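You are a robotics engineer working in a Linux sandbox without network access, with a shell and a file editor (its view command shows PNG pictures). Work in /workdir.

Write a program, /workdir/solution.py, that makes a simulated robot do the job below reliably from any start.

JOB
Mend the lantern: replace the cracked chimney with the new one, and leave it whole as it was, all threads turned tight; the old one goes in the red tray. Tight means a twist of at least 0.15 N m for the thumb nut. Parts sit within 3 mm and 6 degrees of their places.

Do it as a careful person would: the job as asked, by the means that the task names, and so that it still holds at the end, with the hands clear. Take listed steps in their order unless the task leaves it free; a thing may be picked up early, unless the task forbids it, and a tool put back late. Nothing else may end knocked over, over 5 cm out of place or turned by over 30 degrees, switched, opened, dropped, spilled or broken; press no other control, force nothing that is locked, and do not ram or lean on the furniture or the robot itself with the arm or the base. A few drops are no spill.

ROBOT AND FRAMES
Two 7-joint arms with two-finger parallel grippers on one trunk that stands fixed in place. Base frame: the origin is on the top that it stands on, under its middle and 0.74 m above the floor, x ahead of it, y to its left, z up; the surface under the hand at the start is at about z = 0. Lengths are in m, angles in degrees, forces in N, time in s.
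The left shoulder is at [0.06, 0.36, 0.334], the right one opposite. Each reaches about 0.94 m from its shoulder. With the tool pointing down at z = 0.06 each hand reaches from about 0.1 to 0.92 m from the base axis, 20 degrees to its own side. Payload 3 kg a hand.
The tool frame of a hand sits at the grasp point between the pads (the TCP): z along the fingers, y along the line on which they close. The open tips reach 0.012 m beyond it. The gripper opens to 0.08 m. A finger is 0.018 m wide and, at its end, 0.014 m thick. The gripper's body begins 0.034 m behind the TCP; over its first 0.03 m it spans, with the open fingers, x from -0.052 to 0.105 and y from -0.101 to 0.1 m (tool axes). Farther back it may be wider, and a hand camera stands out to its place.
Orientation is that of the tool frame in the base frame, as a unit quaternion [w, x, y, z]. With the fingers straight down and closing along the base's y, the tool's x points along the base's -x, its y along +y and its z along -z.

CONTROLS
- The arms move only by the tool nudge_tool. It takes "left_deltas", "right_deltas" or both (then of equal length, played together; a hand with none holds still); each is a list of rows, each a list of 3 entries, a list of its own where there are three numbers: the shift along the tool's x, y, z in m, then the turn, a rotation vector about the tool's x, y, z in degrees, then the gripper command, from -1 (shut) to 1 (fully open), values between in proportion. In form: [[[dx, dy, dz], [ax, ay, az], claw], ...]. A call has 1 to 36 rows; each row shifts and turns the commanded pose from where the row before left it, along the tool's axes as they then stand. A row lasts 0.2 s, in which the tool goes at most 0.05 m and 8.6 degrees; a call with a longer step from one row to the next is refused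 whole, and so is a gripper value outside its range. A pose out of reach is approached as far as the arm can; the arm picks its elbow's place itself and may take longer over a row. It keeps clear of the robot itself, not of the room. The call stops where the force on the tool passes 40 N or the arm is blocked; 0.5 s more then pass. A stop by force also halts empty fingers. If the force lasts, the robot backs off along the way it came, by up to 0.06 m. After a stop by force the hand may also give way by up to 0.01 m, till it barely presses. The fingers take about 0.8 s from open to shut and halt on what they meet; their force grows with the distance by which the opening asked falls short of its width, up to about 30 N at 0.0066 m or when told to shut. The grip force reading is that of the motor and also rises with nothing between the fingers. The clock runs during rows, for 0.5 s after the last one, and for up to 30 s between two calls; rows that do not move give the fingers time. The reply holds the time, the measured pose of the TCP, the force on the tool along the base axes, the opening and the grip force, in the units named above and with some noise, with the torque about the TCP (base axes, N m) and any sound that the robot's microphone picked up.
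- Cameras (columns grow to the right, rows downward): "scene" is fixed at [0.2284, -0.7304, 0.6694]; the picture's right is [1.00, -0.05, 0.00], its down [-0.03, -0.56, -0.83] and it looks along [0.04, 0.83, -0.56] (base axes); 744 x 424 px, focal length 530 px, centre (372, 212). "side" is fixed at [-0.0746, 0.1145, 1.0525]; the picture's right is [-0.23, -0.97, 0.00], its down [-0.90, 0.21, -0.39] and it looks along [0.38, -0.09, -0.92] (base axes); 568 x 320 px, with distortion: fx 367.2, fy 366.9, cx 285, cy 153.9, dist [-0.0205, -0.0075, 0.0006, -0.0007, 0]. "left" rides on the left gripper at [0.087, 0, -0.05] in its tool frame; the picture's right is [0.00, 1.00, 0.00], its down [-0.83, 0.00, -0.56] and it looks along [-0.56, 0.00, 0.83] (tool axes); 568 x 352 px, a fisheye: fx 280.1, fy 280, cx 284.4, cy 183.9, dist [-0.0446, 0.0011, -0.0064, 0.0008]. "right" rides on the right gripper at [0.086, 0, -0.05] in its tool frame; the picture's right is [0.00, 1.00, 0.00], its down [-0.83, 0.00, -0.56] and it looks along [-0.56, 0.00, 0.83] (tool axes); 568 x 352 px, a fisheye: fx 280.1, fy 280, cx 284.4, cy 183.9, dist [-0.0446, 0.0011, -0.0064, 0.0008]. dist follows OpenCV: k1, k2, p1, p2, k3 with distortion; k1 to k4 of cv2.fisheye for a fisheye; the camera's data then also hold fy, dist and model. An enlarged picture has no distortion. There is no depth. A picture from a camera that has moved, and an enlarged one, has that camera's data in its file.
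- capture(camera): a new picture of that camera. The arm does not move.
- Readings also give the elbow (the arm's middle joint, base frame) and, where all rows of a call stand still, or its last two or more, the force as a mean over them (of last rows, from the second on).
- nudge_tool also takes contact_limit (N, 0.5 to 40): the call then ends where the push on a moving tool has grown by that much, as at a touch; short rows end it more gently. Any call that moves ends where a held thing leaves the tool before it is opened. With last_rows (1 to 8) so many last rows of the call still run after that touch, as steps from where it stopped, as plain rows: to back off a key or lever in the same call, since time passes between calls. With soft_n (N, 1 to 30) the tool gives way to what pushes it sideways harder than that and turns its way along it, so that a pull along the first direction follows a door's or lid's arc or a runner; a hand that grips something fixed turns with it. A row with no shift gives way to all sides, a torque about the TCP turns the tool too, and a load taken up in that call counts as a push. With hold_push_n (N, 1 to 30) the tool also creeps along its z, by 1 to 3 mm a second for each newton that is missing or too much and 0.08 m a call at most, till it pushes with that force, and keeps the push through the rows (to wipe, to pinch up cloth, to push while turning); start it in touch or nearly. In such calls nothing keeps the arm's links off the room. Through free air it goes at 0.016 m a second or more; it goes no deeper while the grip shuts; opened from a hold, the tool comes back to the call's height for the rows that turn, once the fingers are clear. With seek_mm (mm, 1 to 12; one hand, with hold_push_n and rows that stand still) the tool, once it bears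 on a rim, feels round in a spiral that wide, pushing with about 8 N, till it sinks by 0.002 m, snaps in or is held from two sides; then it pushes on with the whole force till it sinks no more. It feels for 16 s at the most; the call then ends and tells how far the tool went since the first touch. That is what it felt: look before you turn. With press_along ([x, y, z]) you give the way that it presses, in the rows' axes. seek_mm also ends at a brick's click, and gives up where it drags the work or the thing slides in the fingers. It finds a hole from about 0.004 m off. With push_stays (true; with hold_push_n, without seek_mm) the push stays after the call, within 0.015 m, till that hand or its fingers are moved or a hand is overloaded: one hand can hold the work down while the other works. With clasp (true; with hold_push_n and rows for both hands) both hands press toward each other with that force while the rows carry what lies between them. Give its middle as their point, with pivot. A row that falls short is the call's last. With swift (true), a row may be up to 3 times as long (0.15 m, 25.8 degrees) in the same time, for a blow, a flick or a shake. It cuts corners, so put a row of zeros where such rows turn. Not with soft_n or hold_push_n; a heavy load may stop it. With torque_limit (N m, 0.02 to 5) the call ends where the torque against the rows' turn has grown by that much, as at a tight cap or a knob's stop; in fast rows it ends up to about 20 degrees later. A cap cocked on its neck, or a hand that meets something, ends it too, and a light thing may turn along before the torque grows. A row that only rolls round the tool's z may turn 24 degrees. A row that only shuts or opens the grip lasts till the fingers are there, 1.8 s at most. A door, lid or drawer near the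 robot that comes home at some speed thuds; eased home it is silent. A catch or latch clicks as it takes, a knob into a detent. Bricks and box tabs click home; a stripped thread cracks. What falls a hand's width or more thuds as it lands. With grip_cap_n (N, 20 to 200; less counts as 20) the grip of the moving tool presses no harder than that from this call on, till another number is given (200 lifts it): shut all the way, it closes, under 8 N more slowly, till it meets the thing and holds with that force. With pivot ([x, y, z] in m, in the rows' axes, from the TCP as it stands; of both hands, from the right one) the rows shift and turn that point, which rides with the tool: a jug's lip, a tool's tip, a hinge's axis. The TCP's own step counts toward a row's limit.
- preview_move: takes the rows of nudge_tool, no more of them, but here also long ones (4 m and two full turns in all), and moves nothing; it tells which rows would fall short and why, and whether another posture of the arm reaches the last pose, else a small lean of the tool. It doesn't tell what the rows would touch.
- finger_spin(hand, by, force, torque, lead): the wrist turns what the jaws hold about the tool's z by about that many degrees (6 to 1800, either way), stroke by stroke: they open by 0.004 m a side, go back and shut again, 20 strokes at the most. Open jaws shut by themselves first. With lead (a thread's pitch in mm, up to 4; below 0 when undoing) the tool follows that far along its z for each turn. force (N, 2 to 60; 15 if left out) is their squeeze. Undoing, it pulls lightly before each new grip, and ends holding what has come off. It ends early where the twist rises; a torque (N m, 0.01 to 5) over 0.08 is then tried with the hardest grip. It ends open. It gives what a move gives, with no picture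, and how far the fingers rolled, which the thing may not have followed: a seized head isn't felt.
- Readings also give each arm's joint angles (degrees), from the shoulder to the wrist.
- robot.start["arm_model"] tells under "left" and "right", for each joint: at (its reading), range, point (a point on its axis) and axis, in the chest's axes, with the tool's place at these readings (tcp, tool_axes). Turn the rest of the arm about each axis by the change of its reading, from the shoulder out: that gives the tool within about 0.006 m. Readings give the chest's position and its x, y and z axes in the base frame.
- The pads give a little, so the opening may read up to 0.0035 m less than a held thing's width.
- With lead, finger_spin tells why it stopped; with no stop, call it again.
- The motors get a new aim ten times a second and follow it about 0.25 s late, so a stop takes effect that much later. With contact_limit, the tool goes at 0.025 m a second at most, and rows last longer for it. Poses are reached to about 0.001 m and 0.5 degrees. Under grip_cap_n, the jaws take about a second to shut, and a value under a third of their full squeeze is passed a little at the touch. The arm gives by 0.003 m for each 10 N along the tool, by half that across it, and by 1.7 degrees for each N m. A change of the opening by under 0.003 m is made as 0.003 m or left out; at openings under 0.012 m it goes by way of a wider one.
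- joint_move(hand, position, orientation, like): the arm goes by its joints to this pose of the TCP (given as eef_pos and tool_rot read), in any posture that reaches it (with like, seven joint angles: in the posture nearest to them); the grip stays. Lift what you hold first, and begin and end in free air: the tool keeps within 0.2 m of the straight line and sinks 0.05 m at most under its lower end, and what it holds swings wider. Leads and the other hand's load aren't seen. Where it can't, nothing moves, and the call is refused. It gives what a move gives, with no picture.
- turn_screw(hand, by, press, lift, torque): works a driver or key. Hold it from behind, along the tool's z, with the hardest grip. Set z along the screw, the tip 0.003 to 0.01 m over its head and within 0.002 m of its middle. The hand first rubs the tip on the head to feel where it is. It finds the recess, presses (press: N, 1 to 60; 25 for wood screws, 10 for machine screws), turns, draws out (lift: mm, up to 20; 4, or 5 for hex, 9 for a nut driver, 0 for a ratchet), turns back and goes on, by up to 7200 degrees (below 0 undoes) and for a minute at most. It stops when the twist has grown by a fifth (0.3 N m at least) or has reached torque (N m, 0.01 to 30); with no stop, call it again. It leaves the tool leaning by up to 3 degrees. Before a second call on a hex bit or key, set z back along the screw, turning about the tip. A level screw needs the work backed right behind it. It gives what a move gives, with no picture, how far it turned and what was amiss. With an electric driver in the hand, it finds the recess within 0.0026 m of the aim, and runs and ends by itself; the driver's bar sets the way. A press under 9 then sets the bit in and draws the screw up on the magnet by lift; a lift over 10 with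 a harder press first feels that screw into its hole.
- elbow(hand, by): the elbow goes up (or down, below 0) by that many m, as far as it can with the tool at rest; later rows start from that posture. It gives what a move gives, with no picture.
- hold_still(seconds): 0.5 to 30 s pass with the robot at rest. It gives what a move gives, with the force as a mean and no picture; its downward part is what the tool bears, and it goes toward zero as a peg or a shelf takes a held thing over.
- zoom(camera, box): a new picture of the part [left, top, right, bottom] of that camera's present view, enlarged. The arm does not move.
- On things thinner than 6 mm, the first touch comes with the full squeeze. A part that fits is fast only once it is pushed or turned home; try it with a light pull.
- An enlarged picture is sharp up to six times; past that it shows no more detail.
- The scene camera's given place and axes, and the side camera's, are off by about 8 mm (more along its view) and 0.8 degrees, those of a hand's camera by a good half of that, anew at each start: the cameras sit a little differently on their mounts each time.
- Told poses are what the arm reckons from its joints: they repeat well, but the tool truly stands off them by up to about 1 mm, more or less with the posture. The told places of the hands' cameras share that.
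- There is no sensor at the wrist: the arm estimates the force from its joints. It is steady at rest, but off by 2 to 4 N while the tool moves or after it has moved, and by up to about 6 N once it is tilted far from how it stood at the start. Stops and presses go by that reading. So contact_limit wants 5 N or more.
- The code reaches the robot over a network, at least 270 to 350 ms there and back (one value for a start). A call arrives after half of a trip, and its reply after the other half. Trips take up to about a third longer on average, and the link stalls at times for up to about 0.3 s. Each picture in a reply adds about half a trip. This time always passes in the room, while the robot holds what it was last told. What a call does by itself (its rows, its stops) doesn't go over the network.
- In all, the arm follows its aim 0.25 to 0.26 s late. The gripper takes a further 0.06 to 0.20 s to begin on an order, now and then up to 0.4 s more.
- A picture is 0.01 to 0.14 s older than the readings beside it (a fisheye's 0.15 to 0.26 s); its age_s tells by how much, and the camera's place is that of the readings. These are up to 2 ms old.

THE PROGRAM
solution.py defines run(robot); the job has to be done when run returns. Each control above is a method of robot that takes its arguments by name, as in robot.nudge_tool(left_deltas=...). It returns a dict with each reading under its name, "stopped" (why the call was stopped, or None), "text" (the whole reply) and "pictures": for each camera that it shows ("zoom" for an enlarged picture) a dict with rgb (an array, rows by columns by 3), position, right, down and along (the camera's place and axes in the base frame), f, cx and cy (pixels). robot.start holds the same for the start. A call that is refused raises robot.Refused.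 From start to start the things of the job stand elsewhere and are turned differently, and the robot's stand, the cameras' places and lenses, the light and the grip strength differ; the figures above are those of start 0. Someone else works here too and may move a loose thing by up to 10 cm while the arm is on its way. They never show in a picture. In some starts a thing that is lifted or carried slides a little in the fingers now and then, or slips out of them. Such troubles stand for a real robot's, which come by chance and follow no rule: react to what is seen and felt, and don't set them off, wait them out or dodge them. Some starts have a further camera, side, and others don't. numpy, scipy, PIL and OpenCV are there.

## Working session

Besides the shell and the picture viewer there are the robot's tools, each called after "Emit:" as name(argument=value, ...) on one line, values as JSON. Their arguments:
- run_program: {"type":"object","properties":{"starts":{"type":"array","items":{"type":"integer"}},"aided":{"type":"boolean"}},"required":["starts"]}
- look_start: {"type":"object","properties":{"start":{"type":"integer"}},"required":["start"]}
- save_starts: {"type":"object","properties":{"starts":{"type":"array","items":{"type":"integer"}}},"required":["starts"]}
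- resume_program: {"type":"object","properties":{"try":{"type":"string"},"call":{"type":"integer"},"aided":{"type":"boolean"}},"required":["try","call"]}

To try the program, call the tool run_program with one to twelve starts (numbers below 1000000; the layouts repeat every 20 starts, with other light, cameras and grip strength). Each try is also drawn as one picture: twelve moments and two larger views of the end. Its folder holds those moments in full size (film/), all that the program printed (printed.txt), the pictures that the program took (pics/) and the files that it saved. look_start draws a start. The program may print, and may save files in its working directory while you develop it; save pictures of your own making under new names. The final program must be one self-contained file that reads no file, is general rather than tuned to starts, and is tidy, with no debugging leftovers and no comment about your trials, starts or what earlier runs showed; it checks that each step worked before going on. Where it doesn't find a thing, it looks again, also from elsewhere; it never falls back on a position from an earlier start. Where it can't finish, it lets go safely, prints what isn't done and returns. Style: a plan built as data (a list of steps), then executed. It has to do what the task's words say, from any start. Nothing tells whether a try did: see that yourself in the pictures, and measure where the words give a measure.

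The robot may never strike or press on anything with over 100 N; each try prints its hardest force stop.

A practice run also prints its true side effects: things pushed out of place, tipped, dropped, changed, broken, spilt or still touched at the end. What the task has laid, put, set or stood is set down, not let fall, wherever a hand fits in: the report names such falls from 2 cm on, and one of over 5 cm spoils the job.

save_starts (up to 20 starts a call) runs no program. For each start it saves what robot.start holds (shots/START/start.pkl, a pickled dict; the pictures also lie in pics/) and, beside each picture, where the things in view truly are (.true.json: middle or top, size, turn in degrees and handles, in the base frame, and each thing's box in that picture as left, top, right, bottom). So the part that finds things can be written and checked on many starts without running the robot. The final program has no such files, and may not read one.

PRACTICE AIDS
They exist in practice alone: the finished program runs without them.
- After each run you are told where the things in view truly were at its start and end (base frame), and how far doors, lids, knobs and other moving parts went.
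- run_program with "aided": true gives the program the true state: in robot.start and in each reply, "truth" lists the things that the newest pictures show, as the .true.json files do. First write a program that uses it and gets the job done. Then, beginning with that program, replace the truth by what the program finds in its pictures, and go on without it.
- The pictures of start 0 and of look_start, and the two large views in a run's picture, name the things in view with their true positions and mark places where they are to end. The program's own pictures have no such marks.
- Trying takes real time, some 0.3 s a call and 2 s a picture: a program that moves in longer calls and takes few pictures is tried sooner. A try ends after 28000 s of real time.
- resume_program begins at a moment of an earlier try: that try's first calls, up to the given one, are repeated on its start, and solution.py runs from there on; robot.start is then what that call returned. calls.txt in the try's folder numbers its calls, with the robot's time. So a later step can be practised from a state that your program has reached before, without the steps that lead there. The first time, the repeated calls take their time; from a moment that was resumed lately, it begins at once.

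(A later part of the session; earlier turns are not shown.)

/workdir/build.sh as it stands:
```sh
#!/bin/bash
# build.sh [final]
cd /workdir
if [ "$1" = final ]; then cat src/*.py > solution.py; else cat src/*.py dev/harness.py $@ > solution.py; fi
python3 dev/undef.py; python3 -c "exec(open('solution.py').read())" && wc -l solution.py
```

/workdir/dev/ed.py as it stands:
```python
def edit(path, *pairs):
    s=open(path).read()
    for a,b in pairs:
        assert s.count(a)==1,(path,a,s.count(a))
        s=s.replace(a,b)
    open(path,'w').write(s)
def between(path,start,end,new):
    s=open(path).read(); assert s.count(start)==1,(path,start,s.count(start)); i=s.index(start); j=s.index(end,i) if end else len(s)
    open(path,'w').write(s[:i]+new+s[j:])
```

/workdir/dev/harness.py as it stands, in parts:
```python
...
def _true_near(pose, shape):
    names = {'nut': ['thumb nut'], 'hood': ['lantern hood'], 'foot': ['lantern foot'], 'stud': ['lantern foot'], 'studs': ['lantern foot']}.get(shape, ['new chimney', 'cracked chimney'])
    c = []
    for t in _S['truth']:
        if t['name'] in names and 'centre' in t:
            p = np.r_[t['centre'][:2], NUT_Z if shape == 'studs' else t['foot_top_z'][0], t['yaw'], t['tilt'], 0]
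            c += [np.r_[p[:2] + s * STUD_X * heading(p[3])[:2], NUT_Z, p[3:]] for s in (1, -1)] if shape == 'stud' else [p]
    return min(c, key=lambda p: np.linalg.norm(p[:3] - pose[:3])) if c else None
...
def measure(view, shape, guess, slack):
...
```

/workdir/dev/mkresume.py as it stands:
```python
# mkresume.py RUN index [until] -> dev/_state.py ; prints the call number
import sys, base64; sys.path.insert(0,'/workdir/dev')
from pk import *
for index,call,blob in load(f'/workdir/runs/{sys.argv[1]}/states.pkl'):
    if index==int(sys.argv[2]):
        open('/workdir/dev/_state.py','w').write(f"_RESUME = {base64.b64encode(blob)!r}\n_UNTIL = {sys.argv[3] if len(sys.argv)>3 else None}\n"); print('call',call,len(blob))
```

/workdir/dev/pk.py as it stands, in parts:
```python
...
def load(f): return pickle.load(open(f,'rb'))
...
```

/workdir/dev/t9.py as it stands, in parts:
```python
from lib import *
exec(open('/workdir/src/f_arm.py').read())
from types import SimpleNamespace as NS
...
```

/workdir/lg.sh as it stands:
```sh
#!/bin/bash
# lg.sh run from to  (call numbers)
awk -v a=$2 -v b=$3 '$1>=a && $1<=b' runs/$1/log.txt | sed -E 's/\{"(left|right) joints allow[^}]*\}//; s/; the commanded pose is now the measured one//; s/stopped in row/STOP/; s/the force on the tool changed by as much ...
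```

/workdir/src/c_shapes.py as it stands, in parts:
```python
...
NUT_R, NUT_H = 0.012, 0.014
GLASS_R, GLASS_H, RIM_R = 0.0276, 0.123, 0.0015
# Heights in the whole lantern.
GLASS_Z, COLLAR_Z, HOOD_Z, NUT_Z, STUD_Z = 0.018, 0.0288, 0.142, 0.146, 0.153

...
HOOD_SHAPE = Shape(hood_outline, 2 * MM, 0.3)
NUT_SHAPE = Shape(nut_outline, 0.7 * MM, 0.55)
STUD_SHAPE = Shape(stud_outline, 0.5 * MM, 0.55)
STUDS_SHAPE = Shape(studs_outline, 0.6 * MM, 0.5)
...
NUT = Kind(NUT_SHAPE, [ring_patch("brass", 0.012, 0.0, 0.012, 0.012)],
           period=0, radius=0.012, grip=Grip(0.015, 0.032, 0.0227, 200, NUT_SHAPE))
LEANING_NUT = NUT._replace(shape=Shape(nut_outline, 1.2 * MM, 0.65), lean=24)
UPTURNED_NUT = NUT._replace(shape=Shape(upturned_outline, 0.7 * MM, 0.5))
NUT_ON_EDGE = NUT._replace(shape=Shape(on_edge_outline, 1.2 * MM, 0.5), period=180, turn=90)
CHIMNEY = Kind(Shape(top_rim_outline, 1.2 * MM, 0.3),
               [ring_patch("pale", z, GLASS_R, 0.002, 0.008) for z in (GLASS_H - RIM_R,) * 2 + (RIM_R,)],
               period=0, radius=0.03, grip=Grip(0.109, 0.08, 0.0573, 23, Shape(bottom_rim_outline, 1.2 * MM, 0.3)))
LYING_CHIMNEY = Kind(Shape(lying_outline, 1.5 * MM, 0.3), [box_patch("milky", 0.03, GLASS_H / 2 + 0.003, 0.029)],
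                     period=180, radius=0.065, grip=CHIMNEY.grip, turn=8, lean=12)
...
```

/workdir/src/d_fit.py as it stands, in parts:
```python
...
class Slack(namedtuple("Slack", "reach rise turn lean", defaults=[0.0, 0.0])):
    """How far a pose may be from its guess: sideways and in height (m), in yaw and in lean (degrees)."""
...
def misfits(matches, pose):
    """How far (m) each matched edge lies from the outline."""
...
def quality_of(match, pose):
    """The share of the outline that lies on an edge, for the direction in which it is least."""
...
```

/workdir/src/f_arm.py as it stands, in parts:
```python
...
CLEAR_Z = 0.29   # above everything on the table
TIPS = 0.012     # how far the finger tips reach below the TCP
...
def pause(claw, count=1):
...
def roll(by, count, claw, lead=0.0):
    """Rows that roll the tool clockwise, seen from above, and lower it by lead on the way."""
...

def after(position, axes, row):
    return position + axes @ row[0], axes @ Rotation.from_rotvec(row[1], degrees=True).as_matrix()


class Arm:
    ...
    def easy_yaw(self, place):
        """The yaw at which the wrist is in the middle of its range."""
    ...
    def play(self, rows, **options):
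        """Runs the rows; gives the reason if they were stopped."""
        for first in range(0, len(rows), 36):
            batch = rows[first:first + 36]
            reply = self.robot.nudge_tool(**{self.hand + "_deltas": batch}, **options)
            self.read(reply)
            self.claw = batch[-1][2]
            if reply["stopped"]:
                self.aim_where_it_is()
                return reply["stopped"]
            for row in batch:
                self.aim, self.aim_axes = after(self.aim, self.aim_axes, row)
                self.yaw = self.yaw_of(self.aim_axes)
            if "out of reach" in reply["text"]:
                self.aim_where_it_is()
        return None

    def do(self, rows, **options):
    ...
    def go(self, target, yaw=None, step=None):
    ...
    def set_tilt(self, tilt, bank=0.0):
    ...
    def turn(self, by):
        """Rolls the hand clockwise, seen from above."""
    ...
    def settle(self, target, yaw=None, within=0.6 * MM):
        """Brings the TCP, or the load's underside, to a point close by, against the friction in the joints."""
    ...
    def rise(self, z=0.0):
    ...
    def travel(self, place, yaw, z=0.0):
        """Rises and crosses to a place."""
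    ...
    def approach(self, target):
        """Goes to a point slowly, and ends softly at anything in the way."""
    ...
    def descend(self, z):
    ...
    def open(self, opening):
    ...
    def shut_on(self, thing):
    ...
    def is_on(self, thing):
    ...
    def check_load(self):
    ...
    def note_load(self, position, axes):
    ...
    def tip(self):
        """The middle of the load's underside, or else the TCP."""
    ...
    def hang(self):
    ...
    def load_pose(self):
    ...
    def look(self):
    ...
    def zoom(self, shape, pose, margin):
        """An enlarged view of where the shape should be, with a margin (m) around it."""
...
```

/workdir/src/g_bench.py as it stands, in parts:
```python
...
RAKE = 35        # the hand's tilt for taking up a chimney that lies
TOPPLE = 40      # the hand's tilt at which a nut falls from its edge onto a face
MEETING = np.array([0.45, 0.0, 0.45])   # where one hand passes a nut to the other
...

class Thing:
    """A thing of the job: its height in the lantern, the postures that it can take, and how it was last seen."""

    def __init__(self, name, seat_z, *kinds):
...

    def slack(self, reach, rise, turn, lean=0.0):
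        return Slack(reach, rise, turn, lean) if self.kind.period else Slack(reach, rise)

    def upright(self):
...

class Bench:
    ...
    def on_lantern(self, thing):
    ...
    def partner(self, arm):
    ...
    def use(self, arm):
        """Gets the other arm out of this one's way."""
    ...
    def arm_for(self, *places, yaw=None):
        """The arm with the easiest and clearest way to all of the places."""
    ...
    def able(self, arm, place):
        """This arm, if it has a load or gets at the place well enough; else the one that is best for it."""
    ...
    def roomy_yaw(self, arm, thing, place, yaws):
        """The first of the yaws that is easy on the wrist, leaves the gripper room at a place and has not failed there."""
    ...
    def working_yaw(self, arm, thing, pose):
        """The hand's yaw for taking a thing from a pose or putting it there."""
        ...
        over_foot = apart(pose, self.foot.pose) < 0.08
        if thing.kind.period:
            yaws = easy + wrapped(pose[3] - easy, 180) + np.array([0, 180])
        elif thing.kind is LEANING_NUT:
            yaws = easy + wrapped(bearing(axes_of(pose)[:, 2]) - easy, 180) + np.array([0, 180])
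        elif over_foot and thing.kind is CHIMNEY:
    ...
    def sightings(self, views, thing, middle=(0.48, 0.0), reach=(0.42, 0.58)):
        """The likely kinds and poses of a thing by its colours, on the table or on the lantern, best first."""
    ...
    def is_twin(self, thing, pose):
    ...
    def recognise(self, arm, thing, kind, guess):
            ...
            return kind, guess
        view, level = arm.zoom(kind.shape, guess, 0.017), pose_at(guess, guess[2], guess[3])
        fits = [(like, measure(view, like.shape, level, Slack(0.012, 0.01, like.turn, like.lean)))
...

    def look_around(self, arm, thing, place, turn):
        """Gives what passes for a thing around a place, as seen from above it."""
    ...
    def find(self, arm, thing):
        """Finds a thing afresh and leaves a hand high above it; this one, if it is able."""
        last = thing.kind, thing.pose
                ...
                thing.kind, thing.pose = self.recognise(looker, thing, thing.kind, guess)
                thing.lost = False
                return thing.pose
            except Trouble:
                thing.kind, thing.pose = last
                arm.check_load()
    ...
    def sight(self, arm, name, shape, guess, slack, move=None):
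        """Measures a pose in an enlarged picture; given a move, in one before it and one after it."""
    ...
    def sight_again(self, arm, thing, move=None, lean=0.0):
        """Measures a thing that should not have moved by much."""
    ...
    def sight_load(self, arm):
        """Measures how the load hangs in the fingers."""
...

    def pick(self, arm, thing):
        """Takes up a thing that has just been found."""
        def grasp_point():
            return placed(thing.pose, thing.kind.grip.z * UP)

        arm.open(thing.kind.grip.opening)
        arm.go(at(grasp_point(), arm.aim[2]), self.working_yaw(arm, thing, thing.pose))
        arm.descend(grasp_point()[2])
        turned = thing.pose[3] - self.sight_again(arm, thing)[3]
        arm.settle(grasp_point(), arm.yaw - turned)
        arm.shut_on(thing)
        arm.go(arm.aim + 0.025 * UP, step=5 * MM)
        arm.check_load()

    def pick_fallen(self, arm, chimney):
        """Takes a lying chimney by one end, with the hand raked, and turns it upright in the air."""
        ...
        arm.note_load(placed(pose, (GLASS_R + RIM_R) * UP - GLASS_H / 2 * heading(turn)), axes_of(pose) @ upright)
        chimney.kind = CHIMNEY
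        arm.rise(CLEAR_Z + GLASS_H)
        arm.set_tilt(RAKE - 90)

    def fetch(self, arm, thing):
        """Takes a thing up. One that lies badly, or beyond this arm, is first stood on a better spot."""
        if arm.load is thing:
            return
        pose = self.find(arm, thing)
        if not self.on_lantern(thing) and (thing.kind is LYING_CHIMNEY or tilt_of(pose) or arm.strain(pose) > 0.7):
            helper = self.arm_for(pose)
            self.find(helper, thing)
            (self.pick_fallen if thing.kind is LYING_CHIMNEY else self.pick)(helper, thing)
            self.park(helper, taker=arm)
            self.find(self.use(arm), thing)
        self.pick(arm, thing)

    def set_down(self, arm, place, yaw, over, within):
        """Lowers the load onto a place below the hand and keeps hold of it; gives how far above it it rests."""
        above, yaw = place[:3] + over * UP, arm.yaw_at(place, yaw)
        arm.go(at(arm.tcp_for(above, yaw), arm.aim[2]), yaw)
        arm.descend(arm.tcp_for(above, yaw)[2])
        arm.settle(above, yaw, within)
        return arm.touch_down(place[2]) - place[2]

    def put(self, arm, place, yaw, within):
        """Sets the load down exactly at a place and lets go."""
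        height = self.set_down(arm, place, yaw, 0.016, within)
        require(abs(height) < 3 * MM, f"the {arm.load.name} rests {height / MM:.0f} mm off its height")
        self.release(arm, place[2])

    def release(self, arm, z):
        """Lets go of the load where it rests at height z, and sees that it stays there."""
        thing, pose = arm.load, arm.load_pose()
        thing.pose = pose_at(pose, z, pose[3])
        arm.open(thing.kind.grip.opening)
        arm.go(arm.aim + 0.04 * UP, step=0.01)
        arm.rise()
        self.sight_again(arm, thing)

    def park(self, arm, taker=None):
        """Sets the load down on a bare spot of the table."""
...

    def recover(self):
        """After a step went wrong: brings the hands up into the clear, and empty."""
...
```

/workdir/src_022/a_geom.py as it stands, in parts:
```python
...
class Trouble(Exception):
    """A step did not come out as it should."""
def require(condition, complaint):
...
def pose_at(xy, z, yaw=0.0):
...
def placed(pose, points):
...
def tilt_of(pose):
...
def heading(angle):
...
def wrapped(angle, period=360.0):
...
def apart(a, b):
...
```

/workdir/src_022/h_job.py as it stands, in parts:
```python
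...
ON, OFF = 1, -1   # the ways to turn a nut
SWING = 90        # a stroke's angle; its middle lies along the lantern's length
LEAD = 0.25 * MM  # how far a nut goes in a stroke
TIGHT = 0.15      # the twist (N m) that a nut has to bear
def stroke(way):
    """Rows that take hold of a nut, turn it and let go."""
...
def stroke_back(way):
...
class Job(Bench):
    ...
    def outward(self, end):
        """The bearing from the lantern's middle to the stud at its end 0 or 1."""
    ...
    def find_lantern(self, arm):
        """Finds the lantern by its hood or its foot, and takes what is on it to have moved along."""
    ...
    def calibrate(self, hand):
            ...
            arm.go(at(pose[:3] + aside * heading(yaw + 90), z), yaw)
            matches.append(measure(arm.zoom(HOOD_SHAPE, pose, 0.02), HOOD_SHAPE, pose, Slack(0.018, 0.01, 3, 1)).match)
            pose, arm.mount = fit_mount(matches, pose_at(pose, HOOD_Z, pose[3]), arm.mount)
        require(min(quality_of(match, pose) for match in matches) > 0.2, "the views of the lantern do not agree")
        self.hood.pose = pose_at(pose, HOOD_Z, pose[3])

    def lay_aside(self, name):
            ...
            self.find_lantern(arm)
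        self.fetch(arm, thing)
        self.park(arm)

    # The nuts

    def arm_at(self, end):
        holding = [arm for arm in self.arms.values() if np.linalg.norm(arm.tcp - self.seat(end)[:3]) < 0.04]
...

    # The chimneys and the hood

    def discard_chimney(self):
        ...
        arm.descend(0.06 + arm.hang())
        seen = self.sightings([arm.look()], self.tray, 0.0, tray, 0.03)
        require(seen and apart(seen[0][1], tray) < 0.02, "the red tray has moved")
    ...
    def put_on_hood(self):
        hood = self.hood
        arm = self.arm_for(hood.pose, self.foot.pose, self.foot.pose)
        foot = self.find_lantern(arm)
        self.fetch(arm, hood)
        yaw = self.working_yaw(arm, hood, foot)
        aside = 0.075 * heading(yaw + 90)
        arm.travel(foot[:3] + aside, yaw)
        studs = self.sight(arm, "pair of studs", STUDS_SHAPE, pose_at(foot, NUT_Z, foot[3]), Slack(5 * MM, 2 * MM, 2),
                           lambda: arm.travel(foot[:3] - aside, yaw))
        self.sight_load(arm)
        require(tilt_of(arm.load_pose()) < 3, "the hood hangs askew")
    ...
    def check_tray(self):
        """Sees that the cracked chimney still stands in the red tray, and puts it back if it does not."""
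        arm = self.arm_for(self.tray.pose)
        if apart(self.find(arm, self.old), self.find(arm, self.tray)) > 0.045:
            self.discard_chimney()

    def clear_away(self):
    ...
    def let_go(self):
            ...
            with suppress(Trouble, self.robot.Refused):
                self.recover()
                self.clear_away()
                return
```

```bash
cd /workdir && grep -n "=====" runs/022_start31/log.txt | tail -4; ./lg.sh 022_start31 452 478 190
```

```text
353: 300  669.2 ===== put the hood back on
427: 367  824.8 ===== start the first thumb nut on its stud
462: 399  891.1 ===== screw the first thumb nut down
512: 439  984.9 ===== start the second thumb nut on its stud
 452 1022.9 l 25 [251.6,-14.5,300.2] y-44.3 j7=43.6 F [0.4,-1.6,-0.9] Tz -0.01 gap 0.0226 33.5 
 453 1022.9 FIT hood pic 164 q=0.77 [249.8,-14.9,142.8,-44.1] moved [-3.1,0.4,1.1,-0.3] err [-0.2,0.1,0.8] 1 tilt 0.0
 454 1022.9 FIT nut pic 165 q=0.81 [252.1,-14.5,284.8,44.1,0.2,0.1] moved [0.1,0.4] err [0.1,0.5,0.8] 43 tilt 0.0
 455 1026.3 l 6 [289.1,-53.3,300.1] y-89.2 j7=-0.6 F [0.4,-0.2,-0.3] Tz -0.01 gap 0.0226 33.4 
 456 1031.6 l 12 cl9 [288.6,-52.3,188.2] y-89.0 j7=1.6 F [0.6,-0.2,-1.2] Tz 0.08 gap 0.0226 33.3 
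 457 1031.6 FIT stud pic 166 q=0.94 [289.3,-57.1,144.9,0.0] moved [-0.7,-3.2,-1.1,0.0] err [0.0,-2.2,-1.1] 44 tilt 0.0
 458 1034.0 l 4 [289.2,-52.3,189.0] y0.2 j7=69.8 F [0.2,-2.0,-0.8] Tz -0.13 gap 0.0226 33.4 
 459 1034.0 FIT stud pic 167 q=0.90 [291.4,-54.8,144.9,0.0] moved [1.4,-0.9,-1.1,0.0] err [2.1,0.1,-1.1] 44 tilt 0.0
 459 1034.0 AGREED [289.3,-54.7,146.8,0.0] err [0.0,0.2,0.8] 44 tilt 0.0
 460 1034.0 FIT nut pic 168 q=0.80 [290.5,-51.5,173.5,88.6,-0.3,-0.2] moved [0.9,0.3,-0.2,0.0] err [0.5,0.5,1.5] 43 tilt 1.0
 461 1036.3 l 1 d[-2.1,-1.4,-0.0] [287.7,-53.7,188.5] y0.8 j7=70.8 F [0.1,-0.8,-1.2] Tz -0.14 gap 0.0226 32.8 
 462 1038.4 l 2 cl9 [286.7,-53.8,169.1] y0.8 j7=75.7 F [-0.9,-0.7,0.7] Tz 0.01 gap 0.0226 32.5 STOP 2 (left hand): touch; the commanded pose now lies on the row's line,as far along as the to
 463 1039.7 l 1 d[1.2,-1.5,1.5] cl9 [288.9,-55.0,170.4] y0.9 j7=75.7 F [2.3,-3.4,-1.2] Tz -0.16 gap 0.0226 32.5 STOP 1 (left hand): touch; the commanded pose now lies on the row's line,as fa
 464 1040.8 l 1 d[-0.6,-0.3,0.1] [287.8,-54.7,170.6] y0.9 j7=74.8 F [1.3,-2.5,0.5] Tz -0.02 gap 0.0229 32.4 
 465 1041.8 l 1 d[0.1,-0.3,0.0] [287.6,-54.9,170.6] y0.9 j7=74.9 F [2.0,-2.6,0.0] Tz -0.05 gap 0.0226 32.9 
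 466 1043.4 l 4 cl5 [287.6,-55.1,168.5] y0.9 j7=75.4 F [0.2,-1.9,0.6] Tz 0.0 gap 0.0226 32.6 STOP 3 (left hand): touch; the commanded pose now lies on the row's line,as far along as the tool
 467 1043.4 FIT nut pic 169 q=0.79 [291.1,-54.8,152.9,89.3,0.8,-0.3] moved [2.1,-0.2,-0.0,0.0] err [0.1,0.2,0.9] 43 tilt 0.0
 468 1045.1 l 1 d[-0.0,0.0,5.0] [287.9,-55.1,173.6] y0.9 j7=74.3 F [0.3,-0.4,-0.4] Tz -0.1 gap 0.0226 33.4 
 469 1045.1 FIT nut pic 170 q=0.80 [291.2,-54.4,157.6,89.3,0.1,0.0] moved [-0.0,0.1,-0.4,0.0] err [0.2,0.6,0.6] 43 tilt 1.0
 470 1046.8 l 1 d[-1.7,-0.2,-0.0] [285.9,-55.5,173.1] y0.9 j7=74.4 F [0.3,-1.8,-1.4] Tz -0.09 gap 0.0226 33.3 
 471 1047.9 l 1 d[-0.0,0.0,-2.6] cl9 [285.6,-55.5,170.9] y0.8 j7=74.9 F [0.3,-0.7,-0.4] Tz -0.08 gap 0.0226 33.1 
 472 1049.4 l 4 cl5 [285.9,-55.5,169.5] y0.9 j7=75.3 F [0.9,-0.4,-0.8] Tz -0.01 gap 0.0226 32.6 STOP 3 (left hand): touch; the commanded pose now lies on the row's line,as far along as the t
 473 1049.4 FIT nut pic 171 q=0.80 [289.2,-55.1,153.7,89.3,0.1,0.0] moved [-0.0,-0.2,0.1,0.0] err [0.2,-0.1,0.7] 43 tilt 1.0
 474 1053.4 l 9 [285.5,-55.3,169.5] y-89.4 j7=2.2 F [-0.8,-1.3,-0.9] Tz -0.05 gap 0.0319 0.1 
 475 1053.4 FIT nut pic 172 q=0.34 [290.4,-56.5,149.3,0.0] moved [1.1,-1.8,-2.7,0.0] err [7.4,3.5,4.3] 48 tilt 25.0
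 475 1053.4 TROUBLE the second thumb nut is not seen where it should be
 476 1055.8 l 4 [285.5,-54.6,301.8] y-89.4 j7=-0.9 F [1.3,-0.4,-1.3] Tz -0.1 gap 0.0316 0.0 
 477 1057.9 l 6 [249.0,-13.9,301.8] y-44.2 j7=44.0 F [-1.2,-0.9,0.0] Tz -0.06 gap 0.0316 0.0 
 478 1057.9 FIT hood pic 173 q=0.63 [252.1,-14.3,142.4,-45.2] moved [2.3,0.6,-0.4,-1.0] err [0.1,0.7,0.4] -0 tilt 0.0
```

```bash
cd /workdir && cat > dev/starts.py <<'E'
import sys,glob; sys.path.insert(0,'/workdir/dev')
from pk import *
for d in sorted(glob.glob('/workdir/runs/%s_start*'%sys.argv[1])):
    fits=load(d+'/fits.pkl')
    for which in ('start the first','start the second'):
        h=[f for f in fits if f['shape']=='nut' and f['step'].startswith(which) and f.get('truth') is not None and 0.14<f['pose'][2]<0.165]
        if h: print(d[-7:],which[10:13],' | '.join(f"{f['by'][:7]} {f['pose'][2]*1000:.1f}/{f['truth'][2]*1000:.0f} t{np.hypot(*f['pose'][4:]):.1f}/{f['truth'][4]:.0f}" for f in h[:5]))
E
python3 dev/starts.py 022; python3 dev/starts.py 019;python3 dev/starts.py 018
```

```text
start31 fir sight_l 151.7/152 t0.4/0 | sight_a 151.7/152 t0.0/0 | sight_a 151.4/152 t0.0/0 | AGREED  151.4/152 t0.0/0
start31 sec sight_l 152.9/152 t0.9/0 | sight_l 157.6/157 t0.1/1 | sight_l 153.7/153 t0.1/1 | sight_a 149.3/145 t0.0/25 | meet_nu 153.0/145 t0.0/25
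start32 fir sight_l 152.1/152 t0.1/0 | sight_a 152.5/152 t0.0/0 | sight_a 152.0/152 t0.0/0 | AGREED  152.1/152 t0.0/0
start32 sec sight_l 152.6/152 t0.1/0 | sight_a 152.0/152 t0.0/0 | sight_a 152.4/152 t0.0/0 | AGREED  152.0/152 t0.0/0
start33 fir sight_l 152.4/152 t0.2/0 | sight_a 152.4/152 t0.0/0 | sight_a 152.2/152 t0.0/0 | AGREED  152.1/152 t0.0/0
start33 sec sight_l 152.0/152 t0.3/0 | sight_a 151.8/152 t0.0/0 | sight_a 152.1/152 t0.0/0 | AGREED  152.0/152 t0.0/0
start34 fir sight_l 151.8/152 t0.1/0 | sight_a 151.9/152 t0.0/0 | sight_a 151.6/152 t0.0/0 | AGREED  151.7/152 t0.0/0
start34 sec sight_l 152.7/152 t0.5/0 | sight_a 152.0/152 t0.0/0 | sight_a 152.4/152 t0.0/0 | AGREED  151.9/152 t0.0/0
start35 fir sight_l 151.9/152 t0.3/0 | sight_a 152.0/152 t0.0/0 | sight_a 152.7/152 t0.0/0 | AGREED  152.2/152 t0.0/0
start35 sec sight_l 152.3/152 t0.1/0 | sight_a 152.0/152 t0.0/0 | sight_a 152.0/152 t0.0/0 | AGREED  152.2/152 t0.0/0
start37 fir sight_l 151.9/152 t0.2/0 | sight_a 151.9/152 t0.0/0 | sight_a 151.7/152 t0.0/0 | AGREED  151.3/152 t0.0/0
start39 fir sight_l 152.4/152 t0.3/0 | sight_a 152.2/152 t0.0/0 | sight_a 152.1/152 t0.0/0 | AGREED  152.1/152 t0.0/0
start39 sec sight_l 152.3/152 t0.6/0 | sight_l 157.0/157 t0.8/1 | sight_l 151.7/152 t0.9/0 | sight_a 152.1/152 t0.0/0 | sight_a 152.2/152 t0.0/0Traceback (most recent call last):
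  File "/workdir/dev/starts.py", line 4, in <module>
    fits=load(d+'/fits.pkl')
  File "/workdir/dev/pk.py", line 4, in load
    def load(f): return pickle.load(open(f,'rb'))
                                    ~~~~^^^^^^^^
FileNotFoundError: [Errno 2] No such file or directory: '/workdir/runs/018_start0/fits.pkl'
```

```bash
cd /workdir && cat runs/023_start32/printed.txt | head -60; tail -45 runs/023_start32/solution.py | cut -c1-220 | grep -v _RESUME | tail -32; cat dev/tight.py
```

```text
open small [-0.09, -0.04, -0.15, -0.05, -0.17, -0.07, -0.11, 0.03]
back -0.15
shut -0.06
held 2deg [0.32, 0.23, 0.27, 0.12, 0.2, 0.16, 0.14, 0.19, 0.1, 0.07, -0.1, -0.22, -0.13, 0.01, 0.11, 0.15, 0.15, 0.14, 0.14, 0.1, 0.15, 0.02, -0.02, -0.06, -0.06, -0.05, -0.07, -0.07, 0.02, 0.11]
rest [0.07, -0.03, -0.03, -0.02] open -0.13 -0.12
18 4 shut -0.03 held 0.03 open -0.08 diff 0.11
18 4 shut -0.08 held 0.03 open -0.2 diff 0.23
6 10 shut -0.12 held 0.16 open -0.04 diff 0.2
6 10 shut -0.11 held -0.06 open -0.21 diff 0.15
1 20 shut -0.18 held -0.07 open -0.15 diff 0.08
1 20 shut -0.13 held -0.01 open -0.06 diff 0.05
0.15 [(45.9, False, 0.01, -0.14, -0.14), (0.1, True, -0.03, -0.1, -0.1)]
0.15 [(45.8, False, -0.1, -0.03, -0.03), (0.7, True, -0.09, -0.24, -0.2)]
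0.2 [(45.9, False, -0.16, -0.15, -0.16), (0.9, True, -0.07, -0.25, -0.08)]
0.2 [(46.0, False, -0.09, -0.14, -0.14), (14.1, True, -0.09, -0.19, -0.13)]
0.25 [(45.8, False, -0.2, -0.15, -0.16), (8.2, True, -0.16, -0.38, -0.17)]
0.25 [(45.6, False, 0.01, -0.04, -0.05), (3.8, True, -0.22, -0.29, -0.12)]
0.3 [(46.1, False, -0.05, -0.18, -0.18), (1.6, True, -0.15, -0.3, -0.2)]
0.3 [(45.6, False, -0.13, -0.16, -0.15), (0.4, True, -0.14, -0.12, -0.16)]
0.4 [(46.0, False, -0.14, -0.13, -0.13), (22.7, True, -0.18, -0.08, -0.02)]
def run(robot):
    O=-0.2
    def n(rows,**k):
        r=robot.nudge_tool(left_deltas=rows,**k); return r
    T=lambda r:r['left_wrist_torque'][2]
    row=lambda a,c:[[0,0,0],[0,0,a],c]
    print('open small',[T(n([row(3,O)])) for _ in range(8)]); r=n([row(-12,O)]*2); print('back',T(r))
    print('shut',T(n([row(0,-1)],grip_cap_n=200)))
    print('held 2deg',[T(n([row(2,-1)])) for _ in range(30)])
    print('rest',[T(n([row(0,-1)]*2)) for _ in range(4)],'open',T(n([row(0,O)])),T(n([row(0,O)]*3)))
    n([row(-20,O)]*3)
    for step,cnt in ((18,4),(18,4),(6,10),(6,10),(1,20),(1,20)):
        a=T(n([row(0,-1)])); b=T(n([row(step,-1)]*cnt)); c=T(n([row(0,O)])); print(step,cnt,'shut',a,'held',b,'open',c,'diff',round(b-c,2)); n([row(-step*cnt/4,O)]*4)
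    for lim in (0.15,0.15,0.2,0.2,0.25,0.25,0.3,0.3,0.4):
        out=[]
        for claw in (O,-1):
            r=n([row(0,claw)]); j=r['left_joint angles'][6]; a=T(r); r=n([row(2,claw)]*25,torque_limit=lim); d=j-r['left_joint angles'][6]; b=T(r); c=T(n([row(0,O)]))
            out.append((round(d,1),bool(r['stopped']),a,b,c)); n([row(round(-abs(d)/3,1),O)]*3)
        print(lim,out)
import re,sys,glob
for d in sorted(glob.glob('/workdir/runs/'+sys.argv[1]+'*')):
    on=False; out=''; held=None
    for l in open(d+'/log.txt'):
        if '=====' in l:
            on='tight' in l
            if on: out+='\n   '
            continue
        if not on: continue
        if ' finge ' in l:
            m=re.search(r"rolled': ([-\d.]+)",l); txt=l.split(' gap ')[1].split('{')[0].split(' ',2)[2].strip()
            out+=f" | {float(m[1]):.0f}{'T' if 'rose to the torque' in l else txt and '['+txt[:60]+']'}"
        elif "grip_cap_n': 200" in l: held=float(re.search(r'Tz ([-\d.]+)',l)[1]); g=l.split(' gap ')[1].split()[1]
        elif held is not None and 'Tz' in l: out+=f" b{held-float(re.search(r'Tz ([-\d.]+)',l)[1]):.2f}"; held=None
        elif 'AGREED' in l and 'tilt' in l: out+=' @'+l.split(' tilt')[0].split()[-1]
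    if out: print(d[-7:],g,'\n'.join(x[:420] for x in out.split('\n')))
```

```bash
cd /workdir && cat > /tmp/e1.py <<'E'
import sys; sys.path.insert(0,'/workdir/dev')
from ed import *
G='/workdir/src/g_bench.py'; F='/workdir/src/f_arm.py'; H='/workdir/src/h_job.py'
edit(G,("""        if thing.kind.period:
            yaws = easy + wrapped(pose[3] - easy, 180) + np.array([0, 180])
""","""        if thing.kind.period:
            home = self.foot.pose if thing is self.hood else pose
            yaws = pose[3] + 180 * np.round(wrapped(arm.easy_yaw(home) - home[3]) / 180) + np.array([0, 180])
"""))
between(G,"        view, level = arm.zoom(kind.shape, guess, 0.017)","    def look_around",'''        view = arm.zoom(kind.shape, guess, 0.017)
        level = pose_at(guess, guess[2], thing.pose[3] + wrapped(guess[3] - thing.pose[3], 180))
        fits = [(like, measure(view, like.shape, level, Slack(0.012, 0.01, like.turn, like.lean)))
                for like in thing.kinds if like.patches is kind.patches]
        kind, (pose, quality, _) = max(fits, key=lambda entry: entry[1].quality - entry[0].shape.sure)
        require(quality > kind.shape.sure and not self.is_twin(thing, pose), f"the {thing.name} is not seen there")
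        if kind.grip and kind.radius * np.radians(tilt_of(pose)) < 3 * MM:
            kind, pose = NUT if kind is LEANING_NUT else kind, pose_at(grasp_point(kind, pose), pose[2], pose[3])
        pose[2] = max(pose[2], 0.0)
        return kind, pose

''')
edit(G,('''class Thing:
''','''def grasp_point(kind, pose):
    return placed(pose, kind.grip.z * UP)


class Thing:
'''),
('''        """Finds a thing afresh and leaves a hand high above it; this one, if it is able."""''',
 '''        """Finds a thing afresh, from high above it. The other hand looks where this one is not able to."""'''),
('''                thing.lost = False
                return thing.pose
''','''                thing.lost = False
                self.use(arm)
                return thing.pose
'''))
between(G,"    def pick(self, arm, thing):","    def pick_fallen",'''    def pick(self, arm, thing):
        """Takes up a thing that has just been found."""
        target = grasp_point(thing.kind, thing.pose)
        arm.open(thing.kind.grip.opening)
        arm.travel(target, self.working_yaw(arm, thing, thing.pose))
        arm.descend(target[2])
        turned = thing.pose[3] - self.sight_again(arm, thing)[3]
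        arm.settle(grasp_point(thing.kind, thing.pose), arm.yaw - turned)
        arm.shut_on(thing)
        arm.go(arm.aim + 0.025 * UP, step=5 * MM)
        arm.check_load()

''')
between(G,"        chimney.kind = CHIMNEY\n","    def set_down",'''        arm.rise(CLEAR_Z + GLASS_H)
        arm.set_tilt(RAKE - 90)

    def hand_over(self, giver):
        """Passes a nut to the other hand, fingers against fingers, which turns it over; gives that arm."""
        nut, taker = giver.load, self.partner(giver)
        giver.rise()
        self.sight_load(giver)
        taker.open(NUT.grip.opening)
        for arm in (giver, taker):
            arm.travel(MEETING + [0, 0.2 * arm.side, 0], -90 * arm.side, MEETING[2])
            arm.set_tilt(-90, bank=45)
        try:
            giver.go(MEETING)
            along = giver.axes[:, 2]
            taker.go(giver.tip() + 0.05 * along)
            taker.settle(giver.tip() + 0.05 * along)
            giver.check_load()
            taker.approach(taker.aim - (0.05 + NUT_H - NUT.grip.z) * along)
            taker.shut_on(nut)
            taker.note_load(giver.tip() - NUT_H * along, taker.axes * [-1, 1, -1])
            giver.open(NUT.grip.opening)
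        finally:
            for arm in (giver, taker):
                if not arm.load:
                    arm.open(NUT.grip.opening)
                arm.go(MEETING + [0, 0.2 * arm.side, 0])
                arm.set_tilt(0.0)
        taker.check_load()
        return taker

    def set_right(self, arm, thing, taker):
        """Takes up a thing however it lies, turns it toward upright and sets it down for the taker."""
        self.find(arm, thing)
        (self.pick_fallen if thing.kind is LYING_CHIMNEY else self.pick)(arm, thing)
        if thing.kind is UPTURNED_NUT:
            arm = self.hand_over(arm)
        elif thing.kind is NUT_ON_EDGE:
            arm.rise()
            arm.set_tilt(TOPPLE)
        thing.kind = thing.kinds[0]
        self.park(self.use(arm), taker)

    def fetch(self, arm, thing):
        """Takes a thing up. One that lies badly, or beyond this arm, is first stood on a better spot."""
        for _ in range(5):
            if arm.load is thing:
                return
            pose = self.find(arm, thing)
            helper = arm if self.on_lantern(thing) else self.able(arm, pose)
            if helper is arm and thing.upright():
                self.pick(arm, thing)
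            else:
                self.set_right(helper, thing, arm)
        require(arm.load is thing, f"the {thing.name} does not come to stand upright")

''')
between(G,"    def put(self, arm, place, yaw, within):","    def park",'''    def put(self, arm, place, yaw, within):
        """Sets the load down exactly at a place, lets go and sees that it stays there."""
        thing, height = arm.load, self.set_down(arm, place, yaw, 0.016, within)
        require(abs(height) < 3 * MM, f"the {thing.name} rests {height / MM:.0f} mm off its height")
        self.release(arm, place[2])
        self.sight_again(arm, thing)

    def release(self, arm, z):
        """Lets go of the load where it rests at height z, and draws the hand up."""
        thing, pose = arm.load, arm.load_pose()
        thing.pose = pose_at(pose, z, pose[3])
        arm.open(thing.kind.grip.opening)
        arm.go(arm.aim - 0.04 * arm.aim_axes[:, 2], step=0.01)
        arm.rise()

''')
between(G,"    def recover(self):",None,'''    def empty_hands(self):
        """Brings the hands up into the clear, sets down what they hold and notes what they have lost."""
        for arm in self.arms.values():
            if arm.load and not arm.is_on(arm.load):
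                thing, last, arm.load = arm.load, arm.load_pose(), None
                thing.kind, thing.pose, thing.lost = thing.kinds[0], pose_at(last, 0.0, last[3]), True
            if not arm.load and arm.claw == -1:
                arm.open(min(arm.opening + 0.012, 0.08))
            arm.rise()
        for arm in self.arms.values():
            if arm.load:
                self.park(self.use(arm))

    def recover(self):
        """After a step went wrong: makes ready to try it again."""
        self.empty_hands()
        for thing in self.things:
            if thing.lost:
                self.find(self.arm_for(thing.pose), thing)
''')
edit(F,('''def after(position, axes, row):
    return position + axes @ row[0], axes @ Rotation.from_rotvec(row[1], degrees=True).as_matrix()
''','''def after(position, axes, row, pivot=(0, 0, 0)):
    turned = axes @ Rotation.from_rotvec(row[1], degrees=True).as_matrix()
    return position + axes @ row[0] + (axes - turned) @ pivot, turned
'''),
('''after(self.aim, self.aim_axes, row)''','''after(self.aim, self.aim_axes, row, options.get("pivot", (0, 0, 0)))'''))

edit(H,('''            matches.append(measure(arm.zoom(HOOD_SHAPE, pose, 0.02), HOOD_SHAPE, pose, Slack(0.018, 0.01, 3, 1)).match)
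''','''            fit = measure(arm.zoom(HOOD_SHAPE, pose, 0.02), HOOD_SHAPE, pose, Slack(0.018, 0.01, 3, 1))
            require(fit.quality > HOOD_SHAPE.sure, "the hood is not seen where it should be")
            matches.append(fit.match)
'''),
('''        require(min(quality_of(match, pose) for match in matches) > 0.2, "the views of the lantern do not agree")
''','''        require(max(np.median(abs(misfits([match], pose))) for match in matches) < 0.8 * MM, "the views do not agree")
'''),
('''        self.fetch(arm, thing)
        self.park(arm)
''','''        self.fetch(arm, thing)
        self.park(arm)
        self.find(arm, thing)
        require(not self.on_lantern(thing), f"the {thing.name} is still on the lantern")
'''))
between(H,"    def arm_at(self, end):","    # The chimneys and the hood",'''    def is_at(self, arm, end):
        return np.linalg.norm(arm.tcp - self.seat(end)[:3]) < 0.03

    def arm_at(self, end):
        there = [arm for arm in self.arms.values() if self.is_at(arm, end)]
        return there[0] if there else self.arm_for(self.seat(end), yaw=self.outward(end))

    def centre_on(self, arm, nut, way):
        """From the end of a stroke: sees the nut from two sides and puts the fingers around it for the next one."""
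        pose = self.sight_again(arm, nut, lambda: arm.turn(-way * SWING))
        target = at(pose, pose[2] + NUT.grip.z)
        if arm.aim[2] > target[2] + 5 * MM:
            arm.go(at(target, arm.aim[2]))
            arm.descend(target[2])
        arm.settle(target)
        return pose[2]

    def meet_nut(self, arm, end, way):
        """Has the open fingers around a nut, if that sits squarely on its stud; tells whether it does."""
        nut = self.nuts[end]
        if self.is_at(arm, end) or not self.on_lantern(nut):
            return self.on_lantern(nut)
        arm.open(NUT.grip.opening)
        self.find_lantern(arm)
        seat = self.seat(end)
        if apart(self.find(arm, nut), seat) > 5 * MM or not nut.upright():
            return False
        arm.travel(seat, self.outward(end) - way * SWING / 2)
        arm.descend(NUT_Z + 0.042)
        nut.pose = self.sight(arm, nut.name, NUT_SHAPE, at_height(seat, NUT_Z + 3 * MM), Slack(5 * MM, 4 * MM))
        self.centre_on(arm, nut, way)
        return True

    def turn_nut(self, arm, nut, way):
        """Two strokes; gives the nut's height after them."""
        arm.do(stroke(way) + stroke_back(way) + stroke(way), grip_cap_n=NUT.grip.squeeze)
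        nut.pose[2] -= 2 * way * LEAD
        return self.centre_on(arm, nut, way)

    def lift_nut(self, arm, nut):
        """Lifts a loose nut off its stud, and leaves it there if the stud comes along."""
        grasp = arm.aim
        arm.shut_on(nut)
        arm.go(grasp + 0.025 * UP, step=3 * MM)
        try:
            self.sight(arm, "bare stud", STUD_SHAPE, pose_at(nut.pose, NUT_Z), Slack(3 * MM, 1.5 * MM))
        except Trouble:
            arm.check_load()
            arm.descend(grasp[2])
            arm.open(NUT.grip.opening)
            raise

    def unscrew(self, end):
        arm, nut = self.arm_at(end), self.nuts[end]
        if not self.meet_nut(arm, end, OFF):
            return
        heights = [nut.pose[2]]
        while len(heights) < 3 or heights[-1] < NUT_Z + 5.5 * MM or heights[-1] - heights[-3] > 2 * LEAD:
            require(len(heights) < 22, f"the {nut.name} does not come up")
            heights.append(self.turn_nut(arm, nut, OFF))
        self.lift_nut(arm, nut)

    def start_nut(self, end):
        arm, nut = self.arm_at(end), self.nuts[end]
        if self.meet_nut(arm, end, ON):
            return
        self.fetch(arm, nut)
        self.find_lantern(arm)
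        self.sight_load(arm)
        seat = self.seat(end)
        arm.travel(seat, self.outward(end) - SWING / 2)
        arm.descend(STUD_Z + 0.022 + arm.hang())
        seat = self.sight(arm, "stud", STUD_SHAPE, seat, Slack(4 * MM, 1.5 * MM), lambda: arm.turn(-SWING))
        for _ in range(4):
            self.sight_load(arm)
            height = self.set_down(arm, at(seat, THREAD_Z), arm.yaw, 5 * MM, 0.45 * MM)
            self.sight_load(arm)
            if abs(height) < 2.5 * MM and apart(arm.tip(), seat) < MM:
                break
            arm.go(arm.aim + 6 * MM * UP)
        else:
            raise Trouble(f"the {nut.name} does not meet its stud")
        arm.do(roll(SWING, 12, -1, 1.3 * MM) + pause(-1, 2), pivot=arm.hold[0].round(4).tolist())
        arm.check_load()
        nut.pose = pose_at(seat, THREAD_Z)
        arm.open(NUT.grip.opening)
        arm.settle(at(seat, THREAD_Z + NUT.grip.z), within=1.5 * MM)
        self.centre_on(arm, nut, ON)

    def screw_down(self, end):
        self.start_nut(end)
        arm, nut = self.arm_at(end), self.nuts[end]
        heights = [nut.pose[2]]
        while heights[-1] > NUT_Z + 5 * LEAD:
            if len(heights) > 5 and heights[-6] - heights[-1] < 4 * LEAD:
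                if heights[-1] > THREAD_Z - MM:
                    self.lift_nut(arm, nut)
                raise Trouble(f"the {nut.name} does not go down")
            heights.append(self.turn_nut(arm, nut, ON))

    def tighten(self, end):
        """Turns a nut slowly, with the hardest grip, till its twist has stopped the hand in two strokes running."""
        self.screw_down(end)
        arm, nut = self.arm_at(end), self.nuts[end]
        stops = []
        while stops[-2:] != [True, True]:
            require(len(stops) < 16, f"the {nut.name} does not get tight")
            start = arm.yaw
            arm.do(pause(-1), grip_cap_n=NUT.grip.squeeze)
            require(arm.is_on(nut), f"the fingers did not close on the {nut.name}")
            stops.append(arm.play(roll(SWING, 30, -1), torque_limit=1.6 * TIGHT) is not None)
            if stops[-1]:
                arm.do(roll(9, 3, -1) + pause(-1))
            arm.open(NUT.grip.opening)
            arm.go(arm.aim, start - SWING)
            self.centre_on(arm, nut, ON)
        require(nut.pose[2] < NUT_Z + MM, f"the {nut.name} binds above its seat")

''')
edit(H,('at_height(seat, NUT_Z + 3 * MM)','pose_at(seat, NUT_Z + 3 * MM)'),
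("self.sightings([arm.look()], self.tray, 0.0, tray, 0.03)","self.sightings([arm.look()], self.tray, tray, 0.03)"),
('''        hood = self.hood
        arm = self.arm_for(hood.pose, self.foot.pose, self.foot.pose)
        foot = self.find_lantern(arm)
        self.fetch(arm, hood)
        yaw = self.working_yaw(arm, hood, foot)
        aside = 0.075 * heading(yaw + 90)
        arm.travel(foot[:3] + aside, yaw)
        studs = self.sight(arm, "pair of studs", STUDS_SHAPE, pose_at(foot, NUT_Z, foot[3]), Slack(5 * MM, 2 * MM, 2),
                           lambda: arm.travel(foot[:3] - aside, yaw))
''','''        def pass_by(side):
            arm.travel(foot[:3] + side * 0.075 * heading(yaw + 90), yaw)
            arm.descend(CLEAR_Z + TIPS)

        hood = self.hood
        arm = self.arm_for(hood.pose, self.foot.pose, self.foot.pose)
        foot = self.find_lantern(arm)
        self.fetch(arm, hood)
        yaw = self.roomy_yaw(arm, hood, foot, arm.yaw + foot[3] - arm.load_pose()[3] + np.array([0, 180]))
        pass_by(1)
        studs = self.sight(arm, "pair of studs", STUDS_SHAPE, pose_at(foot, NUT_Z, foot[3]), Slack(5 * MM, 2 * MM, 2),
                           lambda: pass_by(-1))
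'''),
('''        """Sees that the cracked chimney still stands in the red tray, and puts it back if it does not."""
        arm = self.arm_for(self.tray.pose)
        if apart(self.find(arm, self.old), self.find(arm, self.tray)) > 0.045:
''','''        """Sees that the cracked chimney is still in the red tray, and puts it back if it is not."""
        arm = self.arm_for(self.tray.pose)
        if apart(self.find(arm, self.old), self.find(arm, self.tray)) > 0.05 or tilt_of(self.old.pose):
'''),
('''                self.recover()
                self.clear_away()''','''                self.empty_hands()
                self.clear_away()'''))
edit('/workdir/src/c_shapes.py',("GLASS_Z, COLLAR_Z, HOOD_Z, NUT_Z, STUD_Z = 0.018, 0.0288, 0.142, 0.146, 0.153","GLASS_Z, COLLAR_Z, HOOD_Z, NUT_Z, THREAD_Z, STUD_Z = 0.018, 0.0288, 0.142, 0.146, 0.152, 0.153"))
edit('/workdir/dev/harness.py',("names = {'nut': ['thumb nut'],","names = {'nut': ['thumb nut'], 'upturned': ['thumb nut'], 'on_edge': ['thumb nut'],"))
E
python3 /tmp/e1.py && ./build.sh; cat > dev/calq.py <<'E'
import sys,glob,os; sys.path.insert(0,'/workdir/dev')
from pk import *
q=[];t=[]
for d in sorted(glob.glob('/workdir/runs/02[02]_start*')):
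    fits=load(d+'/fits.pkl')
    q+=[round(f['q'],2) for f in fits if f['step'].startswith('calib') and f['shape']=='hood' and f['by'].startswith('calib')]
    t+=[(f['shape'],round(float(np.hypot(*f['pose'][4:])),1)) for f in fits if 'by' in f and f['by'].startswith('look_cl') and f['slack'][3]>0 and f['q']>.3 and f['truth'] is not None and f['truth'][4]==0]
print(len(q),sorted(q)[:20]); print(len(t),sorted([x for x in t if x[0]=='hood'],key=lambda x:-x[1])[:20])
E
python3 dev/calq.py
```

```text
undefined colour in top
undefined z in top
undefined n in top
undefined v in top
1578 solution.pyTraceback (most recent call last):
  File "/workdir/dev/calq.py", line 7, in <module>
    t+=[(f['shape'],round(float(np.hypot(*f['pose'][4:])),1)) for f in fits if 'by' in f and f['by'].startswith('look_cl') and f['slack'][3]>0 and f['q']>.3 and f['truth'] is not None and f['truth'][4]==0]
                                                                                                                               ~^^^^^^^^^
KeyError: 'slack'
```

```bash
cd /workdir && sed -i "s/f\['slack'\]\[3\]>0/f.get('slack',(0,0,0,0))[3]>0/" dev/calq.py && python3 dev/calq.py
```

```text
125 [np.float64(0.47), np.float64(0.62), np.float64(0.63), np.float64(0.63), np.float64(0.63), np.float64(0.63), np.float64(0.66), np.float64(0.66), np.float64(0.67), np.float64(0.68), np.float64(0.68), np.float64(0.68), np.float64(0.68), np.float64(0.69), np.float64(0.69), np.float64(0.69), np.float64(0.7), np.float64(0.7), np.float64(0.7), np.float64(0.7)]
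11 [('hood', 0.5), ('hood', 0.5), ('hood', 0.4), ('hood', 0.3), ('hood', 0.3), ('hood', 0.2), ('hood', 0.2), ('hood', 0.2), ('hood', 0.2), ('hood', 0.1), ('hood', 0.1)]
```

```bash
cd /workdir && cat > /tmp/e2.py <<'E'
import sys; sys.path.insert(0,'/workdir/dev')
from ed import *
G='/workdir/src/g_bench.py'
edit(G,("""        return Slack(reach, rise, turn, lean) if self.kind.period else Slack(reach, rise)
""","""        slack = Slack(reach, rise, turn, lean) if self.kind.period else Slack(reach, rise)
        return slack._replace(lean=6) if tilt_of(self.pose) > 3 else slack
"""))
E
python3 /tmp/e2.py; python3 dev/mkresume.py 022_start30 4 5 && ./build.sh dev/_state.py; ./lg.sh 022_start30 110 120
```

```text
call 114 77645
undefined colour in top
undefined z in top
undefined n in top
undefined v in top
1581 solution.py
 110 212.6 r 1 d[-0.2,0.5,0.0] [307.2,68.8,167.2] y20.9 j7=44.5 F [-0.8,-1.5,-0.3] Tz -0.04 gap 0.0327 0.1 
 111 213.7 r 1 d[-0.2,0.5,0.0] [306.5,69.8,167.1] y20.9 j7=44.7 F [-0.7,-1.9,-0.7] Tz -0.04 gap 0.0327 0.2 
 112 215.2 r 1 d[0.0] cap200 [307.0,68.8,167.3] y20.9 j7=44.6 F [0.2,-4.2,-0.8] Tz -0.19 gap 0.0228 39.5 
 113 217.8 r 9 [306.9,70.0,192.1] y20.9 j7=42.0 F [-1.2,-1.2,-2.0] Tz -0.25 gap 0.0228 38.9 
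 114 217.8 FIT stud pic 47 q=0.94 [308.3,69.8,144.7,0.0] moved [1.3,0.3,-1.3,0.0] err [1.1,1.2,-1.3] -70 tilt 0.0
 114 217.8 ===== lay the first thumb nut aside
 114 217.8 SPOT left 51 [430.0,390.0,0.0] -40
 114 217.8 SPOT right 51 [630.0,-380.0,0.0] 43
 114 217.8 SPOT right 51 [630.0,-380.0,0.0] 43
 115 220.8 r 6 [306.6,70.1,302.0] y20.9 j7=34.9 F [-1.2,-0.3,-1.9] Tz -0.08 gap 0.0228 39.2 
 116 226.0 r 28 [567.6,-293.3,301.8] y38.9 j7=-31.4 F [-2.3,0.9,-1.2] Tz -0.05 gap 0.0 29.8 STOP 23 (right hand): the held thing left the tool 
 116 226.0 TROUBLE the right arm was stopped: STOP 23 (right hand): the held thing left the tool
 117 227.2 r 1 d[0.0] [567.8,-293.6,301.7] y38.8 j7=-31.3 F [-1.6,0.8,-0.9] Tz -0.14 gap 0.012 0.2 
 117 227.2 SPOT left 51 [430.0,390.0,0.0] -40
 117 227.2 SPOT right 51 [630.0,-380.0,0.0] 43
 118 229.3 r 5 [567.3,-293.0,302.1] y72.8 j7=-65.1 F [-1.6,-0.6,-0.9] Tz -0.04 gap 0.012 0.1 
 119 229.3 FIT nut pic 48 q=0.00 [569.6,-282.3,-4.1,0.0] moved [2.3,10.3,-4.1,0.0] err [66.6,-73.3,-4.1] 45 tilt 180.0
 119 229.3 TROUBLE the first thumb nut is not seen where it should be
 120 231.4 r 3 [567.1,-292.3,369.8] y52.5 j7=-45.2 F [-1.3,-2.1,0.0] Tz -0.16 gap 0.012 0.1 
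```

Emit:
resume_program(try="022_start30", call=114, aided=true)

```text
start 30: the program ran to its end; ended at 387 s after 62 calls; force stops 0; side effects: none; picture: runs/024_start30/film.png
truly, at the start (base frame, m): lantern foot middle [0.285, 0.014, 0.077], turned -114.0 degrees; new chimney middle [0.347, -0.29, 0.067], turned -70.0 degrees; lantern hood middle [0.285, 0.014, 0.179], turned -114.0 degrees; thumb nut middle [0.308, 0.065, 0.153], turned -114.0 degrees; thumb nut middle [0.262, -0.037, 0.153], turned -114.0 degrees; cracked chimney middle [0.285, 0.014, 0.08], turned -114.0 degrees; red tray top [0.309, 0.248, 0.005], turned -82.0 degrees; lantern leaflet middle [0.586, 0.022, 0.133], turned -85.0 degrees
truly, at the end (base frame, m): lantern foot middle [0.288, 0.016, 0.077], turned -110.0 degrees; new chimney middle [0.347, -0.29, 0.067], turned -70.0 degrees; lantern hood middle [0.288, 0.016, 0.179], turned -110.0 degrees; thumb nut middle [0.63, -0.381, 0.007], turned -70.0 degrees; thumb nut middle [0.269, -0.036, 0.153], turned -110.0 degrees; cracked chimney middle [0.288, 0.017, 0.08], turned -110.0 degrees; red tray top [0.309, 0.248, 0.005], turned -82.0 degrees; blender speed dial middle [0.497, 0.8, 0.27], turned to 0.0 degrees (shut 0.0, open 120.0); breakfast plate middle [0.345, 0.78, 0.196], turned 0.0 degrees; blender middle [0.59, 0.8, 0.26], turned -90.0 degrees
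truly, parts that move: blender speed dial turns from 0 (shut) to 120 (open) degrees: 0 at the start, 0 to 0 on the way, 0 at the end
lay the first thumb nut aside: the right arm was stopped: stopped in row 23 (right hand): the held thing left the tool; the commanded pose is now the measured one
The lantern is mended.
```

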